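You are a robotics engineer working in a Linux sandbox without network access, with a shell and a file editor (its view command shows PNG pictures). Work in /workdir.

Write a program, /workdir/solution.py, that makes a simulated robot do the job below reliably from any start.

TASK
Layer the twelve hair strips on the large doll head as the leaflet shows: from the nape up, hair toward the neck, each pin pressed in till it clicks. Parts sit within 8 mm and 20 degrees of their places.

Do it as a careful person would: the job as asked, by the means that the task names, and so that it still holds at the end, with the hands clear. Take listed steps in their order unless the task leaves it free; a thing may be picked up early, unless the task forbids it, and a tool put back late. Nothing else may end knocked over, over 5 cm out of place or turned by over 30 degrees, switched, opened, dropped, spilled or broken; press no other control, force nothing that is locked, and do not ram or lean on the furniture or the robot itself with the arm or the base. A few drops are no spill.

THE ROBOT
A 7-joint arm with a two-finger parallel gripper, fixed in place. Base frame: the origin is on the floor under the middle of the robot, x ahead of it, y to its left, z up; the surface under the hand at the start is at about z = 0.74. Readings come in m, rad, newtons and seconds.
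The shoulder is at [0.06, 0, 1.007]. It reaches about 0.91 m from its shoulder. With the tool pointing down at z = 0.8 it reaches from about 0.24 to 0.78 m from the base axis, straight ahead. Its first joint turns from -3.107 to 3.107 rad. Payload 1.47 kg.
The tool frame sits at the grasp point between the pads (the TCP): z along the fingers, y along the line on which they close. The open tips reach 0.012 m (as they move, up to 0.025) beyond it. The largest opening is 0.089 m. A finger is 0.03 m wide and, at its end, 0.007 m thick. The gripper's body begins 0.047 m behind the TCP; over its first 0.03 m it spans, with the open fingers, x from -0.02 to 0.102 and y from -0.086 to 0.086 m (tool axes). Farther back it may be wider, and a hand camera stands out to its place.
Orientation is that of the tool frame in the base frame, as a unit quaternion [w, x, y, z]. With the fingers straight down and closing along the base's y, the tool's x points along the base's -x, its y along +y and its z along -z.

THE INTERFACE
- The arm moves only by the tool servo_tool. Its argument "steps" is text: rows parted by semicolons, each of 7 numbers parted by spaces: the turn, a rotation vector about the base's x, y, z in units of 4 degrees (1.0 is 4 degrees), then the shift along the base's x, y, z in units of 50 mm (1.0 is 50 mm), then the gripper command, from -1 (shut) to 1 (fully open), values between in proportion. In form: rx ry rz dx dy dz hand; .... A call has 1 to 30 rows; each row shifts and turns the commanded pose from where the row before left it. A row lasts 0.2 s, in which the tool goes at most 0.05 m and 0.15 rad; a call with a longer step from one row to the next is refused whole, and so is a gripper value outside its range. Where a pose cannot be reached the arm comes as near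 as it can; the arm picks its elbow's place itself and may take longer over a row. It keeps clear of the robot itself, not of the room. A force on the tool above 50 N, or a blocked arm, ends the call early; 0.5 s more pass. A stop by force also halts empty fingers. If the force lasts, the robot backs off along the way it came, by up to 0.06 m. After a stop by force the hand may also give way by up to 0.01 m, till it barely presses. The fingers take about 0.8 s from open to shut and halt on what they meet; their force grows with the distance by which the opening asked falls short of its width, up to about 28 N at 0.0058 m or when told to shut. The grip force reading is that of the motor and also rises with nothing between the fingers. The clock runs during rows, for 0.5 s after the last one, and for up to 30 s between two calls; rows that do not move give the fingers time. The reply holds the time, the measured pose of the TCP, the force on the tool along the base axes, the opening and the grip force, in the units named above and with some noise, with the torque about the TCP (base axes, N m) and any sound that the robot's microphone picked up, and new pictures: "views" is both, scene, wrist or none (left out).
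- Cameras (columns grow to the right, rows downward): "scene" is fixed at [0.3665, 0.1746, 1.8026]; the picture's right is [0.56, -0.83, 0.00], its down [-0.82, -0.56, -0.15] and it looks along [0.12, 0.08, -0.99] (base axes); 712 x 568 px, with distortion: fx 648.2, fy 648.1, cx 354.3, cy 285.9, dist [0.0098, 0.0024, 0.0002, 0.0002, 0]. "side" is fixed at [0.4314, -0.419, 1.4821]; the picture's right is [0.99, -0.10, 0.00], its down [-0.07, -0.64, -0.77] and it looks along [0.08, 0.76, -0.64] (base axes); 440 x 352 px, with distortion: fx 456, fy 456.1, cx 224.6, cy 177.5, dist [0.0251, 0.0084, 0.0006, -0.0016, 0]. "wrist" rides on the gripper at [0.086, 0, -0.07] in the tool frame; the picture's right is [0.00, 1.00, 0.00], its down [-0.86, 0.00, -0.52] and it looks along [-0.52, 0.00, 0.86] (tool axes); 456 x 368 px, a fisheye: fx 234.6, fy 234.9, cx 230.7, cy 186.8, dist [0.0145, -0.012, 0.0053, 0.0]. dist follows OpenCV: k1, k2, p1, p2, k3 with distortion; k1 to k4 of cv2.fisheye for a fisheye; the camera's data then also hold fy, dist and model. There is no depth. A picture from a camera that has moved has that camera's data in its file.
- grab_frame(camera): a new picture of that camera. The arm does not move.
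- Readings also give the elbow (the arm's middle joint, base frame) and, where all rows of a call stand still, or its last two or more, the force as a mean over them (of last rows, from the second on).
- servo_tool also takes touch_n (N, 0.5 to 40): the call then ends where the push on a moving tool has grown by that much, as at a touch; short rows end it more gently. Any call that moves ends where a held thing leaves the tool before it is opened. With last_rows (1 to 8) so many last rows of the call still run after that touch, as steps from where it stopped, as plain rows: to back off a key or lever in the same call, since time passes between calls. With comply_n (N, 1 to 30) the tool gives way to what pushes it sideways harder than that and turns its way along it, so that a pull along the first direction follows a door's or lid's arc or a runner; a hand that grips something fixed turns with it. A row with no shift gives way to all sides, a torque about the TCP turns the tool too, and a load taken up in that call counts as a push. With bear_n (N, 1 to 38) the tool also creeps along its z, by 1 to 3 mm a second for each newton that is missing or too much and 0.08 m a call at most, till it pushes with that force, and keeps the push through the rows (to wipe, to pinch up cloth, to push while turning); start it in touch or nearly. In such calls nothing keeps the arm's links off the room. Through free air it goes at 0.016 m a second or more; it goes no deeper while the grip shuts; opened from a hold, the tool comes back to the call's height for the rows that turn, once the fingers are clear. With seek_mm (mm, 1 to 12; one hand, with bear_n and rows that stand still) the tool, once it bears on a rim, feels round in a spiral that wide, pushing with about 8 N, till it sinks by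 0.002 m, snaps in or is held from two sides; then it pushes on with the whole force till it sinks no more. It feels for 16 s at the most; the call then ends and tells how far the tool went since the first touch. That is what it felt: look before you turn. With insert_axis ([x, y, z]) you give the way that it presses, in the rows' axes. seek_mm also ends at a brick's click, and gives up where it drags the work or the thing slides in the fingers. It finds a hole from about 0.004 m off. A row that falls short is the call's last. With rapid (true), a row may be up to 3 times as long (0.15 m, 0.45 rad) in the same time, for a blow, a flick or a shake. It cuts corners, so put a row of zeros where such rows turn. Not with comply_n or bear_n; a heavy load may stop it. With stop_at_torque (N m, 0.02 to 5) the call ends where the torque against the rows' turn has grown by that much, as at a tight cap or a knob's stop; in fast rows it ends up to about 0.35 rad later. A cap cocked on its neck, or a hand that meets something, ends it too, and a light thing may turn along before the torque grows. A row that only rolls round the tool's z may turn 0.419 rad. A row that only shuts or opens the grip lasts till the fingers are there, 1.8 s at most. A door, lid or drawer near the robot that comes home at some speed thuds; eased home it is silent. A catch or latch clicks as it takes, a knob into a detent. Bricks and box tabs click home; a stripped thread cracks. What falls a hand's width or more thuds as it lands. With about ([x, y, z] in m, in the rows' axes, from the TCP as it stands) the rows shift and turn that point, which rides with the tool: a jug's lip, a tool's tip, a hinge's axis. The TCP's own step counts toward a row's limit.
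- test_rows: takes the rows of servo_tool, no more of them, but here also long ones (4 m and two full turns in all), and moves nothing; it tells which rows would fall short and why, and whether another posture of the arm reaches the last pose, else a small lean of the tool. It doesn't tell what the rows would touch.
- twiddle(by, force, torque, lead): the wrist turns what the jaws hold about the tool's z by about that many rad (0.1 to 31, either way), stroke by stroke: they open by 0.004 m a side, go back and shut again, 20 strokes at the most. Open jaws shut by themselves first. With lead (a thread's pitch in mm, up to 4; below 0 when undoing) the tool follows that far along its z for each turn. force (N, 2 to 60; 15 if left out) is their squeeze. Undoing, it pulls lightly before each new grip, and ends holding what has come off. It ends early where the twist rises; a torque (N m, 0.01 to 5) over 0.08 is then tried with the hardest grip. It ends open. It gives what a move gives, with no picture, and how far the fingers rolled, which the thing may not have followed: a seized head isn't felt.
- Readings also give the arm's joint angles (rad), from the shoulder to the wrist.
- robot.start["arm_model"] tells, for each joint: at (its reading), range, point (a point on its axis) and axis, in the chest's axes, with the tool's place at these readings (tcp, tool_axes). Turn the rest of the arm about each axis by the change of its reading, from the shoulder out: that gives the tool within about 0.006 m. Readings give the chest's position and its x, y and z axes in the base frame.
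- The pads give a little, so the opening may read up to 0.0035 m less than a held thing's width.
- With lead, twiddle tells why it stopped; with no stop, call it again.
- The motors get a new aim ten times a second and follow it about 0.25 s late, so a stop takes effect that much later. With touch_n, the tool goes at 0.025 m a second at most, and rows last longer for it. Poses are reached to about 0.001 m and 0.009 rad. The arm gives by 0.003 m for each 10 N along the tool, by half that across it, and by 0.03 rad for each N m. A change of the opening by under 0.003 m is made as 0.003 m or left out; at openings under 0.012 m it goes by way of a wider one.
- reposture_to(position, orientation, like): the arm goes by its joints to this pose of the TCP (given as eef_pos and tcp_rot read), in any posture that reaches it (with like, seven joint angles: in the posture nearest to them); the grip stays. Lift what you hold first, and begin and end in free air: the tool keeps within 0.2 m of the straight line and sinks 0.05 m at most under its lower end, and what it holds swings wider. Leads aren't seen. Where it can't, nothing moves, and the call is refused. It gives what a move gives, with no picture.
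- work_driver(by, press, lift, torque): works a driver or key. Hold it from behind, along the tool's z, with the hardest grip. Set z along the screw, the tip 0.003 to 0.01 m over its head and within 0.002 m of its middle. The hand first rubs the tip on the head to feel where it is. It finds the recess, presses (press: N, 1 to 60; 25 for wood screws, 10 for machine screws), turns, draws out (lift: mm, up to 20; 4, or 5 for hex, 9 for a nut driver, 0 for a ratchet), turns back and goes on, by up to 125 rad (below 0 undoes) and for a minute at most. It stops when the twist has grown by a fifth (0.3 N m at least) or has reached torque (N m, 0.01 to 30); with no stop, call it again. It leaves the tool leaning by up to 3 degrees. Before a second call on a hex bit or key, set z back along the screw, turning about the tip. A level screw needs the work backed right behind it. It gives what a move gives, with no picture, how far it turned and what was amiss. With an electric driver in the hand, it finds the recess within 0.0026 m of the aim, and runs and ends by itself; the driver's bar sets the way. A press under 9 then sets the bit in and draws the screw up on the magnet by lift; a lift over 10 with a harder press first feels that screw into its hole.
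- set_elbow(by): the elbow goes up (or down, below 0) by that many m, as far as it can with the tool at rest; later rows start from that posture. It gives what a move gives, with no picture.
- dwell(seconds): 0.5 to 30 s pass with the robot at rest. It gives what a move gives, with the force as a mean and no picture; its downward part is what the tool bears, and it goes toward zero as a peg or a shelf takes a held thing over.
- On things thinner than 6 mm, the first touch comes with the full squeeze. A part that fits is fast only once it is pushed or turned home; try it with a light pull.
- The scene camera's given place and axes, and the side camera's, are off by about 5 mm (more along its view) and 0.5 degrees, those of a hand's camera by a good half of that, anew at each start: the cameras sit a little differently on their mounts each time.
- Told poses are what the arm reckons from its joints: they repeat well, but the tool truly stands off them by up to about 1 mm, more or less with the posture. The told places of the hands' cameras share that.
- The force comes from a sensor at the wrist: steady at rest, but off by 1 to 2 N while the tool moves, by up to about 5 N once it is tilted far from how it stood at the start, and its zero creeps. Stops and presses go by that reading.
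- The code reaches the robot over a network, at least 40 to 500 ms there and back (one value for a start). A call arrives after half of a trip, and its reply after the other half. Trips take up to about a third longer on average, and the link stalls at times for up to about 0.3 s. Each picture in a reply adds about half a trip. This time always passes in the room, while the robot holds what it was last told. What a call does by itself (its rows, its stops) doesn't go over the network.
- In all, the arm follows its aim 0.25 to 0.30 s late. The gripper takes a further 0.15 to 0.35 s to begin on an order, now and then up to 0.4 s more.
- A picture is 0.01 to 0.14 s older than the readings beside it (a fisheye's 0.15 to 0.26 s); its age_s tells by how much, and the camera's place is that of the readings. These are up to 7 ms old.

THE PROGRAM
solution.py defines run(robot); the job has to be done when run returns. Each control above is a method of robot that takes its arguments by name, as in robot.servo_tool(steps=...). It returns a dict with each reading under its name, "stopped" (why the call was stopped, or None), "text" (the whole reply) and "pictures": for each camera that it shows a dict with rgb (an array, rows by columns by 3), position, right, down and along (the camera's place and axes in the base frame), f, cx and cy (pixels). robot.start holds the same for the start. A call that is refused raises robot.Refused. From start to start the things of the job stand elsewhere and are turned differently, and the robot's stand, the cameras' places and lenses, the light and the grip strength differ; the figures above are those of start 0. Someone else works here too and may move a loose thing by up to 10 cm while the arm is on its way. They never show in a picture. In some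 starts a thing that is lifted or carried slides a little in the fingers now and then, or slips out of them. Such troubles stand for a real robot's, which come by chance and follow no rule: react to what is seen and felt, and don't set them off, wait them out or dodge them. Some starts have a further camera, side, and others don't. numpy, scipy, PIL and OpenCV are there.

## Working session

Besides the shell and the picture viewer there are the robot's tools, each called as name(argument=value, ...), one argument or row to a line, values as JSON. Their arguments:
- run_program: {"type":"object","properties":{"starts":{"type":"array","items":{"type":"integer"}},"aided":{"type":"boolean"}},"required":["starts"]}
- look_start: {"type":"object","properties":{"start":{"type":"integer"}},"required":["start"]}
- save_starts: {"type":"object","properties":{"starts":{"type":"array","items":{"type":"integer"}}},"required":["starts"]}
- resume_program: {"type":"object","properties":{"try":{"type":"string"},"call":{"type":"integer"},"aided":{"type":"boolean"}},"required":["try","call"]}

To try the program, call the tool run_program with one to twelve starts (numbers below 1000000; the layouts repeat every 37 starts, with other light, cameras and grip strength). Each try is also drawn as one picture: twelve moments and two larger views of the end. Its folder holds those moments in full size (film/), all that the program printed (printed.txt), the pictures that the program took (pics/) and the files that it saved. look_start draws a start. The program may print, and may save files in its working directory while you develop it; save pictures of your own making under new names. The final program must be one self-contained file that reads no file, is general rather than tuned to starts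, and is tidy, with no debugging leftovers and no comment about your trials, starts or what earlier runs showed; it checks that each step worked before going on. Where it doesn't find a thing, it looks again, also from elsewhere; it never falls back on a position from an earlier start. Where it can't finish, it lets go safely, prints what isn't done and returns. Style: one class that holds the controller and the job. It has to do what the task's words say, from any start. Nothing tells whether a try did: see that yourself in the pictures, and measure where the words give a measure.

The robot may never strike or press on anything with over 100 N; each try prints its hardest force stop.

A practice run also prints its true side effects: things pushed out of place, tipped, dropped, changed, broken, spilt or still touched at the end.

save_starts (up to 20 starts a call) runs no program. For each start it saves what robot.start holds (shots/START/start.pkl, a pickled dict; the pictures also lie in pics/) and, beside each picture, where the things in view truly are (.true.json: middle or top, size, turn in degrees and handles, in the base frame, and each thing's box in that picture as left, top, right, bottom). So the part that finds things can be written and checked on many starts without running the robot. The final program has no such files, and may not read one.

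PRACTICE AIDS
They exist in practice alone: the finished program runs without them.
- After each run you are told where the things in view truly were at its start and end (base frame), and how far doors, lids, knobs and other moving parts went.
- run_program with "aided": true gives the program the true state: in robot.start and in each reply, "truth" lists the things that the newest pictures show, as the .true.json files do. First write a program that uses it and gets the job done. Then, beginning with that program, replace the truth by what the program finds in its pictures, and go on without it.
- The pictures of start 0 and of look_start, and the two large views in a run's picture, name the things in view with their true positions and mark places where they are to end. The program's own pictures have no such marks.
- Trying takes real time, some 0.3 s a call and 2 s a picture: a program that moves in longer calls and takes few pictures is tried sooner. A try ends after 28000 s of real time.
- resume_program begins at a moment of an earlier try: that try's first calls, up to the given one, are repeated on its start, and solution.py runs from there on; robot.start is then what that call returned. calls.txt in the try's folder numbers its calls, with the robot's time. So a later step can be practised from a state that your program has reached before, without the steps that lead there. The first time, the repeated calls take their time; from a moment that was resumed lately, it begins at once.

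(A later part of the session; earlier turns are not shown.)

```bash
cd /workdir && ls && wc -l src/*.py && cat src/a_head.py src/b_strip.py
```

```text
base.py
body.py
crop.py
dv.py
ed.py
ev.sh
fin.py
final.py
final_022.py
fit0.pkl
fit1.pkl
fl.sh
fz1.txt
geo.py
he1.pkl
heads.pkl
lay.pkl
lay.py
lib.py
mk.sh
mkres.py
ml.py
mont.py
o1.txt
o2.txt
p_even.txt
p_odd.txt
pics
reg.txt
res0.pkl
res1.pkl
runs
shots
sol_014.py
sol_015.py
sol_016.py
sol_021.py
solution.py
src
src_013
src_014
src_015
src_016
src_021
src_022
start0
t1.py
t10.py
t11.py
t12.py
t13.py
t14.py
t15.py
t16.py
t17.py
t18.py
t19.py
t2.py
t20.py
t21.py
t22.py
t23.py
t24.py
t25.py
t26.py
t27.py
t28.py
t29.py
t3.py
t30.py
t31.py
t32.py
t33.py
t34.py
t35.py
t36.py
t37.py
t38.py
t39.py
t4.py
t40.py
t41.py
t42.py
t43.py
t44.py
t45.py
t46.py
t47.py
t48.py
t49.py
t5.py
t50.py
t51.py
t52.py
t53.py
t54.py
t55.py
t56.py
t57.py
t58.py
t6.py
t7.py
t8.py
t9.py
v
   234 src/a_head.py
   233 src/b_strip.py
   285 src/c_arm.py
   143 src/d_station.py
    43 src/dev.py
   234 src/e_strips.py
   214 src/f_plan.py
   168 src/g_hand.py
   128 src/h_job.py
    11 src/x1.py
    20 src/x2.py
    25 src/x3.py
    34 src/x4.py
    19 src/x5.py
     8 src/x6.py
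    21 src/x7.py
  1820 total
"""Pins twelve hair strips into a doll head, row by row from the nape up.

The head is found by the pattern of its holes, which also calibrates the hand camera. Each loose strip is found by
its red outline in several pictures and measured again from close by. One that can be taken across its bound end goes
straight to the next hole; any other is first carried, turned over or pushed to where it can be. A pin counts as
home once it has clicked and no pop has followed.

Frames (4 x 4 matrices, metres):
  station  on the table under the middle of the head, x from the neck to the crown, z up
  strip    where the pin leaves the bound end, y along the hair, z against the pin
  tool     as the robot gives it, with the hand camera on its +x side
"""
import time
from functools import cache
from itertools import islice, permutations, product
from types import SimpleNamespace

import cv2
import numpy as np
from scipy.optimize import least_squares
from scipy.spatial import cKDTree
from scipy.spatial.transform import Rotation

MM = 0.001
TABLE_Z = 0.74
FULL_OPENING = 0.0888
CAMERA_AT = np.array([0.086, 0.0, -0.07])
CAMERA_LEAN = 31.1

HEAD_RADIUS = 65 * MM
HEAD_CENTRE = np.array([0, 0, 86]) * MM
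CROWN_AXIS = np.array([np.cos(np.radians(18)), 0, np.sin(np.radians(18))])
ROW_ANGLES = (100, 82, 64, 46)
HOLE_PITCH, HOLE_WIDTH = 30.75 * MM, 4.5 * MM
# Degrees by which each row's outer strips are turned outward: at the nape the tips of their hair all but touch.
ROW_SPLAYS = (5, 0, 0, 0)
RACK_HOLES = np.array([[-75 + 56 * k, y, 14] for y in (-125, 125) for k in range(6)]) * MM

# The fixture as boxes (x, y and z ranges in mm), each mirrored in y.
FIXTURE_BOXES = np.array([
    [[-103, 233], [109, 177], [-20, 14]],        # rack
    [[-95, 225], [142.5, 147.5], [-20, 21]],     # its rib
    [[-114, 45], [-44, 44], [-20, 10]],          # foot of the stand
    [[-111, -90], [-20, 20], [-20, 73]],         # its post
]) * MM
FIXTURE_BALLS = np.array([
    [0, 0, 86, 65],                              # head
    [-6, 55, 83, 19],                            # ear
    [-60, 0, 66, 26],                            # neck
    [-75, 0, 62, 27],
    [0, 0, 0, 44],                               # cradle
]) * MM
# What belongs to the neighbouring jobs stays outside these bounds.
NEIGHBOUR_BOXES = np.array([
    [[-110, 230], [247, 295], [-20, 17]],
    [[-40, 15], [-360, -310], [-20, 40]],
    [[-40, 140], [-620, -400], [-20, 115]],
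]) * MM
LEAFLET_FOOT, LEAFLET_LEAN, LEAFLET_HEIGHT, WALL_X = 237 * MM, np.radians(28), 0.275, 0.43
TABLE_FRONT, TABLE_SEAM, SEAM_WIDTH = -157 * MM, -224.5 * MM, 7.5 * MM


def pose(rotation=None, position=(0, 0, 0)):
    """Homogeneous matrices from (stacks of) rotations and positions."""
    rotation = np.eye(3) if rotation is None else np.asarray(rotation, float)
    position = np.asarray(position, float)
    out = np.zeros(np.broadcast_shapes(rotation.shape[:-2], position.shape[:-1]) + (4, 4))
    out[..., :3, :3], out[..., :3, 3], out[..., 3, 3] = rotation, position, 1
    return out


def shift(x=0.0, y=0.0, z=0.0):
    return pose(None, np.stack(np.broadcast_arrays(x, y, z), -1))


def turn(axis, degrees):
    vector = np.radians(np.asarray(degrees, float))[..., None] * np.eye(3)["xyz".index(axis)]
    return pose(Rotation.from_rotvec(vector).as_matrix())


def twist(x):
    """A shift x[:3] and a rotation vector x[3:6] as one pose."""
    return pose(Rotation.from_rotvec(x[3:6]).as_matrix(), x[:3])


def inverse(frame):
    back = np.swapaxes(frame[..., :3, :3], -1, -2)
    return pose(back, -(back @ frame[..., :3, 3:])[..., 0])


def apply(frame, points):
    return points @ np.swapaxes(frame[..., :3, :3], -1, -2) + frame[..., None, :3, 3]


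def unit(v):
    return v / (np.linalg.norm(v, axis=-1, keepdims=True) + 1e-12)


def angle_between(a, b):
    """Degrees between the orientations of two (stacks of) poses."""
    trace = (a[..., :3, :3] * b[..., :3, :3]).sum((-1, -2))
    return np.degrees(np.arccos(np.clip((trace - 1) / 2, -1, 1)))


def straight_line(a, b, count):
    """Poses from a to b, both included."""
    t = np.linspace(0, 1, count)[:, None]
    vector = Rotation.from_matrix(b[:3, :3] @ a[:3, :3].T).as_rotvec()
    return pose(Rotation.from_rotvec(t * vector).as_matrix() @ a[:3, :3], a[:3, 3] + t * (b[:3, 3] - a[:3, 3]))


def hand_down(yaw, pitch=0.0, roll=0.0):
    """Fingers down, the camera on the side given by yaw; a positive pitch raises the camera."""
    return turn("z", yaw) @ turn("x", 180) @ turn("y", pitch) @ turn("x", roll)


def box_distance(points, box):
    """Distance from points to a box given by its ranges; below zero inside it."""
    out = np.abs(points - box.mean(1)) - (box[:, 1] - box[:, 0]) / 2
    return np.sqrt((np.maximum(out, 0) ** 2).sum(-1)) + np.minimum(out.max(-1), 0)


def seats():
    """Where the strips belong in the station frame, nape row first."""
    back = np.array([-CROWN_AXIS[2], 0, CROWN_AXIS[0]])
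    out = []
    for (polar, splay), side in product(zip(np.radians(ROW_ANGLES), ROW_SPLAYS), (-1, 0, 1)):
        around = side * HOLE_PITCH / (HEAD_RADIUS * np.sin(polar))
        normal = np.cos(polar) * CROWN_AXIS + np.sin(polar) * (np.cos(around) * back + [0, np.sin(around), 0])
        hair = unit(normal * (normal @ CROWN_AXIS) - CROWN_AXIS)
        seat = pose(np.c_[np.cross(hair, normal), hair, normal], HEAD_CENTRE + HEAD_RADIUS * normal)
        out.append(seat @ turn("z", -side * splay))
    return np.array(out)


def fingertip(opening):
    """How far the fingertips reach beyond the tool's origin."""
    return np.sqrt((55 * MM) ** 2 - (opening / 2 - 9 * MM) ** 2) - 30 * MM


def hand_model():
    """Balls that cover the hand: x, y, z and radius in the tool frame, and each one's share of a finger's travel."""
    fingers = [[x, 0.01 + outer * (7 + 0.42 * back), -back, 0, 1] for outer in (0, 1)
               for back, xs in ((0, (-15, -9, -3, 3, 9, 15)), (6, (-15, 15)), (14, (-15, 0, 15)), (25, (-15, 15)),
                                (38, (-15, 0, 15))) for x in xs]
    links = [[x, *ball] for x in (-6, 6) for ball in ((29, -61, 17, 1), (35, -76, 16, 0.5))] + [[0, 14, -47, 17, 1]]
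    body = [[0, 10, -66, 22, 0], [0, 30, -66, 22, 0], [0, 23, -96, 31, 0], [0, 10, -125, 39, 0]]
    body += [[x, y, -90, 20, 0] for x in (-20, 20) for y in (12, 34)]
    body += [[x, y, -50, 4, 0] for x in (-17, 17) for y in (10, 28, 43)]
    body += [[-46, 12, z, 11, 0] for z in (-89, -108, -127)]
    camera = [[90, 0, -77, 24, 0], [70, 0, -105, 12, 0], [50, 0, -122, 12, 0]]
    wrist = [[-36, 0, -108, 20, 0], [-36, 0, -132, 20, 0], [0, 0, -96, 31, 0], [0, 0, -160, 40, 0],
             [0, 0, -190, 44, 0], [0, 0, -225, 50, 0], [0, 0, -255, 50, 0]]
    half = np.array(fingers + links + body)
    return np.vstack([half, half * [1, -1, 1, 1, 1], camera, wrist]) * [MM, MM, MM, MM, 1]


def hand_points(opening):
    """The centres of the hand's balls at this opening, or at each of several."""
    opening = np.asarray(opening, float)[..., None]
    x, y, z, _, share = HAND.T
    return np.stack(np.broadcast_arrays(x, y + np.sign(y) * share * opening / 2, z + share * fingertip(opening)), -1)


def make_view(picture, correction=None):
    """A picture with its camera; the correction is applied in the camera's own axes."""
    u, _, vt = np.linalg.svd(np.c_[picture["right"], picture["down"], picture["along"]])
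    told = pose(u @ vt, picture["position"])
    return SimpleNamespace(
        rgb=np.asarray(picture["rgb"]), told=told, frame=told if correction is None else told @ correction,
        focal=np.array([picture["f"], picture.get("fy", picture["f"])]),
        centre=np.array([picture["cx"], picture["cy"]]),
        dist=np.asarray(picture.get("dist", np.zeros(5)), float), fisheye=picture.get("model") == "fisheye")


def radial(view, t):
    """The lens's stretch at the angle (fisheye) or slope t."""
    k = view.dist[:4] if view.fisheye else view.dist[[0, 1, 4]]
    return np.polyval(np.r_[k[::-1], 1], t * t)


def project(view, points):
    """The pixels that show these points."""
    local = (points - view.frame[:3, 3]) @ view.frame[:3, :3]
    r = np.hypot(local[..., 0], local[..., 1]) + 1e-12
    t = np.arctan2(r, local[..., 2]) if view.fisheye else r / np.maximum(local[..., 2], 1e-3)
    return local[..., :2] * (t * radial(view, t) / r)[..., None] * view.focal + view.centre


def rays(view, pixels):
    """The directions in which these pixels look."""
    m = (np.asarray(pixels, float) - view.centre) / view.focal
    r = t = np.hypot(m[..., 0], m[..., 1]) + 1e-12
    for _ in range(4):
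        t = r / radial(view, t)
    t = t if view.fisheye else np.arctan(t)
    return np.concatenate([m * (np.sin(t) / r)[..., None], np.cos(t)[..., None]], -1) @ view.frame[:3, :3].T


def on_level(view, pixels, z):
    """Where the rays through these pixels meet the height z."""
    d = rays(view, pixels)
    return view.frame[:3, 3] + d * ((z - view.frame[2, 3]) / np.minimum(d[..., 2], -1e-3))[..., None]


def sample(image, pixels):
    """Bilinear samples of a one-channel image."""
    x = np.clip(pixels[..., 0], 0, image.shape[1] - 1.001)
    y = np.clip(pixels[..., 1], 0, image.shape[0] - 1.001)
    i, j = y.astype(int), x.astype(int)
    x, y = x - j, y - i
    return ((image[i, j] * (1 - x) + image[i, j + 1] * x) * (1 - y)
            + (image[i + 1, j] * (1 - x) + image[i + 1, j + 1] * x) * y)


def dark_dots(view, size):
    """Sub-pixel centres of dark dots about `size` pixels across, and the map of their contrast."""
    grey = view.rgb.astype(np.float32).mean(2)
    reach = 2 * int(round(1.3 * size)) + 1
    ground = cv2.morphologyEx(cv2.GaussianBlur(grey, (0, 0), 0.8), cv2.MORPH_CLOSE,
                              cv2.getStructuringElement(cv2.MORPH_ELLIPSE, (reach, reach)))
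    fine = cv2.GaussianBlur(grey, (0, 0), max(0.9, size / 4.5))
    contrast = (ground - fine) / (ground + 30)
    peaks = (fine == cv2.erode(fine, np.ones((5, 5)))) & (contrast > 0.18)
    y, x = np.nonzero(peaks[1:-1, 1:-1])
    y, x = y + 1, x + 1
    dx = (fine[y, x - 1] - fine[y, x + 1]) / (2 * (fine[y, x - 1] + fine[y, x + 1]) - 4 * fine[y, x] + 1e-6)
    dy = (fine[y - 1, x] - fine[y + 1, x]) / (2 * (fine[y - 1, x] + fine[y + 1, x]) - 4 * fine[y, x] + 1e-6)
    return np.c_[x + dx, y + dy], contrast


SEATS, HAND = seats(), hand_model()
TIP_CORNERS = np.flatnonzero((np.abs(HAND[:, 0]) == 15 * MM) & (HAND[:, 2] == 0))
CAMERA = pose(None, CAMERA_AT) @ turn("y", -CAMERA_LEAN) @ turn("z", 90)
# Balls that cover the forearm: from the wrist's middle, y along the sixth joint's axis and z along the fifth's.
FOREARM = np.array([[0, -48, 0, 54], [0, 14, 0, 54], [0, -55, -50, 45], [0, -45, -95, 45], [0, -15, -135, 52],
                    [0, 0, -180, 54], [0, 0, -225, 58], [0, 0, -270, 70], [0, 0, -330, 90]]) * MM
FREE_AIR = 0.04
# Changes of the shoulder and the elbow that raise the hand.
RAISES = np.array([[0, -shoulder, 0, elbow, 0, 0, 0] for shoulder, elbow in
                   ((0.1, 0), (0.2, -0.2), (0.25, 0.12), (0.45, 0), (0.5, 0.35), (0.8, 0.4))])
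# Pictures of the station: the point looked at (mm), the distance, and the hand's yaw and pitch.
SURVEY = (((0, 0, 80), 0.22, 0, 52), ((-40, 170, 10), 0.22, 70, 10), ((150, 150, 10), 0.24, 30, 20),
          ((30, 0, 50), 0.26, 85, 10), ((20, 0, 80), 0.2, 0, 5), ((30, 0, 50), 0.26, -85, 10),
          ((150, -160, 10), 0.24, -30, 20), ((-40, -180, 10), 0.22, -70, 10), ((-115, -70, 10), 0.22, -45, 15),
          ((-115, 70, 10), 0.22, 45, 15))
HEAD_VIEWS = [((0, 0, 140), 0.18, yaw, 3) for yaw in (105, 45, -45, -105)]
LAST_VIEW = [((20, 0, 80), 0.33, 0, 20)]

# The strip: its middle, its centre of mass, the poses in which it lies on a level table, and its shape.
STRIP_MIDDLE = np.array([[0, 19.5, 0]]) * MM
STRIP_CENTRE = np.array([[0, 14, 5]]) * MM
PIN_TIP = np.array([0, 0, -10.3]) * MM
END_WIDTH, SEAT_HEIGHT = 18 * MM, 2.2 * MM
LYING = shift(z=9.8 * MM) @ turn("x", -18)
ON_ITS_BACK = shift(z=9 * MM) @ turn("y", 180) @ turn("x", -7.5)
# The hair as it feels, in mm: y, height of its middle, half width, half thickness.
SHELL = np.array([[5, 6.6, 9.4, 1.4], [10, 7.8, 11, 1.3], [16, 9.3, 12.6, 1.3], [21, 9.2, 13.1, 1.3],
                  [27, 7.8, 13.3, 1.2], [33, 6.1, 13.6, 1.1], [38, 5, 13.9, 0.9], [42.3, 4.2, 14, 0.7]])
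BOUND_END = np.array([PIN_TIP / MM, [0, 0, -5], *product((-9, 0, 9), (-3.5, 3.5), (0, 8))]) * MM
STRIP_BODY = np.vstack([BOUND_END, np.array([[width * i, y, z + half * j] for y, z, width, half in SHELL
                                             for i, j in product((-1, 0, 1), (-1, 1))]) * MM])
STRIP_RIM = STRIP_BODY[[0, 2, 4, 10, 12, 20, 24, 32, 36, 44, 48, 56, 58, 60]]
STRIP_BOXES = np.array([[[-2, 2], [-2, 2], [-10, 0]], [[-9, 9], [-3.5, 5], [0, 8]], [[-11, 11], [5, 12], [5, 9.5]],
                        [[-13, 13], [12, 28], [6.5, 10.7]], [[-14, 14], [28, 42.5], [3.4, 8.8]]]) * MM
GRASP = [("name", "U7"), ("tool", float, (4, 4)), ("width", float), ("cost", float), ("skew", float)]
# From how far the hand comes at a strip, and how high a strip is held over its hole before the press.
HOVER, POISED = 28 * MM, 12 * MM
# By how much the fingers part to let go on the table, and how wide they open on the head.
RELEASE, SEAT_OPENING = 12 * MM, 25 * MM
# Ways to lay a strip down: whether on its back, and the least and the greatest pitch of the hand.
PUTS = ((False, -0.75, 1.38), (False, -0.68, 1.29), (False, -0.6, 1.2), (False, -0.54, 1.08), (False, -0.48, 0.9),
        (False, -0.3, 0.4), (True, -0.3, 0.4))
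# The least redness of a strip, the misfit of a well seen one, and how near strips have to be to get mixed up.
RED, GOOD_FIT, NEARBY = 0.19, 50, 0.06
# Steps that may pass without a strip being pinned, and steps in all.
PATIENCE, MOST_STEPS = 35, 150
# The square cut from a picture round a strip: its pixels a side, and their size at the strip.
PATCH, PATCH_PIXEL = 180, 0.5 * MM
# The hair as it looks, in mm: y, height of its middle, half width, half thickness.
HAIR = np.array([[5, 5.3, 11.3, 2.7], [10, 7.1, 14.3, 2.1], [16, 8.3, 16.7, 2.1], [24, 7.8, 17.6, 2.5],
                 [32, 4.9, 19, 2.6], [41.5, 1, 19, 3.2]])


def middle(strip):
    return apply(strip, STRIP_MIDDLE)[..., 0, :]


def strip_balls(rows, columns):
    """Balls (x, y, z, radius, weight) that make up the red part of a strip: its bound end and its hair."""
    across = np.linspace(-1, 1, columns)
    ring = [(t, i, j) for t in across for i in (-1, 1) for j in (-1, 1)]
    ring += [(t, i, j) for t in (-1, 1) for i, j in ((0, 1), (0, -1), (1, 0), (-1, 0))]
    balls = [[7.05 * t, 1.9 * i, 4.4 + 2.4 * j, 2, 2] for t, i, j in ring]
    for y in np.linspace(HAIR[0, 0], HAIR[-1, 0], rows):
        z, width, radius = (np.interp(y, HAIR[:, 0], column) for column in HAIR.T[1:])
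        balls += [[(width - radius) * t, y, z - 0.65 * t * t, radius, 1 if y < 35 else 0.4] for t in across]
    return np.array(balls) * [MM, MM, MM, MM, 1]


def redness(view):
    """A map that is high on the red strips and low on grey, wood and purple, in light and in shade."""
    red, green, blue = np.moveaxis(view.rgb.astype(np.float32), 2, 0)
    purple = np.maximum(blue - green - 0.15 * red, 0)
    return (red - 1.5 * green + 0.5 * blue - 2 * purple) / (red + green + 12)


def patch_cells(spots):
    """Row and column in a patch of places given in metres from its middle."""
    cells = np.clip(np.round(spots / PATCH_PIXEL + (PATCH - 1) / 2), 0, PATCH - 1).astype(int)
    return cells[..., 1], cells[..., 0]


def outline_misses(patch, points, balls, stride):
    """How far balls stick out of the red, and how far its edge lies off the balls.

    Gives the misses, their weights, the ball of each and the direction in which moving it adds to the miss."""
    local = (points - patch.eye) @ patch.axes.T
    scale = patch.reach / local[..., 2]
    spots, radii = local[..., :2] * scale[..., None], balls[:, 3] * scale
    outward = patch.slope[patch_cells(spots)]
    excess = sample(patch.distance, spots / PATCH_PIXEL + (PATCH - 1) / 2) + radii
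    seen = patch.cover[patch_cells(spots + outward * radii[..., None])] > local[..., 2] - balls[:, 3]
    edge = patch.edge[::stride]
    offsets = (spots[:, None, :, 0] - edge[:, None, 0]), (spots[:, None, :, 1] - edge[:, None, 1])
    gaps = np.sqrt(offsets[0] ** 2 + offsets[1] ** 2) - radii[:, None]
    nearest, each = gaps.argmin(2), np.arange(len(points))[:, None]
    ball = np.hstack([np.broadcast_to(np.arange(len(balls)), excess.shape), nearest])
    flat = np.hstack([outward, unit(spots[each, nearest] - edge)])
    depth = -((flat * spots[each, ball]).sum(-1) + radii[each, ball]) / patch.reach
    weights = np.hstack([seen * 150 / len(balls), np.full(nearest.shape, float(stride))]) * balls[ball, 4]
    return np.hstack([excess, gaps.min(2)]), weights, ball, np.dstack([flat, depth]) @ patch.axes


def pad_cover(points, offsets, depths, margin):
    """How many of the points (tool axes) a pad covers, for each sideways offset and each depth of its tip."""
    across = np.clip((15 * MM - np.abs(points[:, None, :, 0] - offsets[:, None])) / margin, 0, 1)
    along = np.clip((depths - points[:, :, 2:]) / margin, 0, 1)
    return across @ along


def grasp_kinds():
    """Ways to take a strip: name, hand, the places (mm) for one pad and the other, the share of them
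    that a pad has to cover, what to keep off, how far askew the hand may be, and reluctance."""
    edge = np.array([[np.interp(y, SHELL[:, 0], SHELL[:, 2]), y, np.interp(y, SHELL[:, 0], SHELL[:, 1]) - 0.7]
                     for y in range(12, 42, 3)])
    side = np.array(list(product([9], (-3, -1, 1), (2, 3.5, 5.5, 7))))
    front, tips = (np.array(list(product(range(-8, 9, 2), [y], zs))) for y, zs in ((-3.5, (1, 7)), (42.5, (3.7, 4.7))))
    face = np.array(list(product((-9, -3, 3, 9), (11, 18, 26, 35), [0])))
    none, mirror, from_the_side = np.zeros((0, 3)), [-1, 1, 1], turn("x", -6) @ hand_down(0, 0, 90)
    hair, bound_end = STRIP_BODY[len(BOUND_END):] / MM - [0, 1.2, 0], BOUND_END / MM
    return (("end", hand_down(-90), side, side * mirror, 0.35, hair, 28, 0),
            ("hair", hand_down(-90), edge, edge * mirror, 0.35, none, 7, 0.5),
            ("length", hand_down(0), front, tips, 0.2, none, 14, 0.5),
            ("faces", from_the_side, face + [0, 0, 5], face + [0, 0, 10], 0.35, bound_end, 28, 1.2))


def grasp_table():
    """Grasps of a strip as a record array; `tool` is the tool's pose in the strip frame."""
    offsets, depths = np.arange(-30, 31) * MM, np.arange(-15, 22, 0.5) * MM
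    skews = np.array([(0, 0)] + [(a * i, a * j) for a in (-28, -14, 14, 28) for i, j in ((1, 0), (0, 1))]
                     + [(-7, 0), (7, 0)])
    angles, skews = map(np.array, zip(*product(np.arange(-180, 180, 7.5), skews)))
    # How much a shallow grasp is preferred, and one that lies to a side of the pads' middle.
    tastes = (20, 0), (130, 0), (900, 0), (60, 150), (60, -150), (300, 120), (300, -120)
    rows, halves = [], turn("z", [0, 180])
    for name, hand, one, other, least, avoid, most_skew, reluctance in grasp_kinds():
        frames = (pose(None, np.mean([one, other], (0, 1)) * MM) @ hand @ turn("y", angles)
                  @ turn("x", skews[:, 0]) @ turn("z", skews[:, 1]))
        one, other, avoid, body = (apply(inverse(frames), p) for p in (one * MM, other * MM, avoid * MM, STRIP_BODY))
        cover = np.minimum(*(pad_cover(p, offsets, depths - 1.5 * MM, 2 * MM) for p in (one, other))) / one.shape[1]
        usable = (cover >= least) & (pad_cover(avoid, offsets, depths, 0.1 * MM) == 0)
        for k in np.flatnonzero(usable.any((1, 2)) & (np.abs(skews).sum(1) <= most_skew)):
            merits = (np.where(usable[k], cover[k] - shallow * depths - (aside * offsets + offsets ** 2)[:, None], -99)
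                      for shallow, aside in tastes)
            for i, j in sorted({np.unravel_index(merit.argmax(), merit.shape) for merit in merits}):
                under = (np.abs(body[k, :, 0] - offsets[i]) < 17 * MM) & (body[k, :, 2] < depths[j] + 2 * MM)
                spread = np.r_[body[k, under, 1], one[k, :, 1].mean(), other[k, :, 1].mean()]
                width, skew = np.ptp(spread), np.abs(skews[k]).sum()
                tool = frames[k] @ shift(offsets[i], spread.min() + width / 2, depths[j] - fingertip(width))
                cost = reluctance + 3 * (1 - cover[k, i, j]) + skew / 10
                rows += [(name, tool @ half, width, cost, skew) for half in halves]
    grasps = np.rec.array(rows + pin_grasps(), dtype=GRASP)
    grasps.cost += np.min([laying(grasps.tool, grasps.width, *put).poor for put in PUTS], 0)
    return grasps


def pin_grasps():
    """Grasps by the pin, with a corner of the pads at its root, for a strip that lies on its back."""
    rows = []
    for yaw, lean in product(range(0, 360, 15), (*range(-51, -20, 3), -15, 0, 15, 30, 45, 55, 62, 68)):
        side, inset = 1 if lean < 0 else -1, np.interp(abs(lean), (0, 15, 35), (15, 5, 1.5)) * MM
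        tool = (shift(z=-1.5 * MM) @ turn("y", 180) @ turn("z", yaw) @ shift(x=side * inset) @ hand_down(0, lean)
                @ shift(-side * 15 * MM, 0, -fingertip(4 * MM)))
        rows.append(("pin", tool, 4 * MM, 0.0, 0))
    return rows


def laying(tools, widths, on_back, lowest_pitch, highest_pitch):
    """How to lay a strip down from each of these grasps: level, or as nearly so as the hand can lean.

    Gives the tool poses over a level frame on the table, the openings that let go and how poor each way is.
    A strip that is let go on its edge or on the tips of its hair topples, with luck onto its pin."""
    lying = (ON_ITS_BACK if on_back else turn("x", -9)) @ tools
    up = lying[:, 2, :3]
    pitch = np.clip(np.arctan2(up[:, 0], -up[:, 2]), lowest_pitch, highest_pitch)
    roll = np.clip(np.arcsin(np.clip(-up[:, 1], -1, 1)), -0.45, 0.45)
    best = np.c_[np.sin(pitch) * np.cos(roll), -np.sin(roll), -np.cos(pitch) * np.cos(roll)]
    short = np.arccos(np.clip((up * best).sum(1), -1, 1))
    lying = lying @ pose(Rotation.from_rotvec(unit(np.cross(best, up)) * short[:, None]).as_matrix())
    strips = lying @ inverse(tools)
    sideways, hair_up = unit(strips[:, 2, :2]).T
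    hair_down, hair_up = np.minimum(hair_up, 0) ** 2, np.maximum(hair_up, 0) ** 2
    openings = np.maximum(widths + RELEASE, 40 * MM * (short > 0.6) * (not on_back))
    lowest = apply(strips, STRIP_BODY)[..., 2].min(1)
    hand = apply(lying, hand_points(openings))[..., 2] - HAND[:, 3] - np.where(HAND[:, 3] > 0, 7 * MM, 3.5 * MM)
    fall = np.maximum(lowest - hand.min(1), 0.7 * MM)
    safe_tilt = 70 * hair_down + 40 * hair_up + (80 - 0.9 * fall / MM) * sideways ** 2
    risk = np.clip((np.degrees(np.arccos(strips[:, 2, 2])) - safe_tilt) / 15, 0, 1)
    toppling = (short > 0.2) * (2 + (3 + sideways ** 2) * short + 4 * hair_up)
    poor = fall / (10 * MM) + toppling + (10.5 if on_back else 9 * risk)
    tips = apply(strips, np.array([[0, 42, 4]]) * MM)[:, 0]
    return SimpleNamespace(tools=shift(-tips[:, 0], 41 * MM - tips[:, 1], fall - lowest) @ lying, openings=openings,
                           poor=poor, on_back=on_back)


def turning_grasp():
    """The best grasp of a strip that lies on its back on a clear table."""
    points = apply(ON_ITS_BACK @ CARRYING.tool, hand_points(CARRYING.width + 10 * MM))
    clear = (points[..., 2] - HAND[:, 3] > np.where(HAND[:, 3] > 0, 8 * MM, 3 * MM)).all(1)
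    return CARRYING[[np.where(clear, CARRYING.cost, np.inf).argmin()]]


def pinning_grasps():
    """Grasps across the bound end, the camera in front of it, with which the pin can be pressed home."""
    rows = []
    for lean, corner in product(range(-14, 50, 7), (1.3, 2.8)):
        height = np.interp(lean, (-14, 14), (4.5, 7.3))
        depth = (height - corner + lean / 40) * MM / np.cos(np.radians(lean))
        tool = shift(0, 3.2 * MM, height * MM) @ hand_down(-90, lean) @ shift(15 * MM, 0, depth - fingertip(END_WIDTH))
        rows.append(("pinning", tool, END_WIDTH, (lean / 20) ** 2 + (corner - 1.3) / 2, 0))
    return np.rec.array(rows, dtype=GRASP)


def finger_travel(tools, ways, points, margin=0.0):
    """How far the shut fingers of each tool pose go along its way till they meet each point; infinite for a miss."""
    faces = unit(np.array([[1, 0, 0], [-1, 0, 0], [0, 1, 0.42], [0, -1, 0.42], [0, 0, 1], [0, 0, -1]]))
    corners = np.array([[15, 7.5, -1.2], [-15, -7.5, -1.2], [0, 0, -45]]) * MM + [0, 0, fingertip(0)]
    outside = apply(inverse(tools), points) @ faces.T - (corners @ faces.T).max(0) - margin
    speeds = ways[:, None] @ tools[:, :3, :3] @ faces.T + 1e-9
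    enter = np.where(speeds > 0, outside / speeds, -np.inf).max(-1)
    leave = np.where(speeds < 0, outside / speeds, np.inf).min(-1)
    return np.where(enter < leave, enter, np.inf)


def give_way(frames, contacts, steps):
    """Where lying strips slide and turn to as a point of each is made to take a level step."""
    arms = (contacts - apply(frames, STRIP_CENTRE)[:, 0]) * [1, 1, 0]
    angles = np.cross(arms, steps)[:, 2] / ((17 * MM) ** 2 + (arms ** 2).sum(1))
    return pose(None, contacts + steps) @ turn("z", np.degrees(angles)) @ pose(None, -contacts) @ frames


FINGERTIPS = np.array(list(product((-15, -5, 5, 15), (-7.5, 7.5), [fingertip(0) / MM]))) * MM
PUSH_LEANS = np.array([lean for lean in product((-28, -14, 0, 14, 28, 42), range(-42, 43, 14)) if np.hypot(*lean) < 45])
COARSE_BALLS, FINE_BALLS = strip_balls(7, 5), strip_balls(17, 9)
PINNING, CARRYING = pinning_grasps(), grasp_table()
TURNING = turning_grasp()
```

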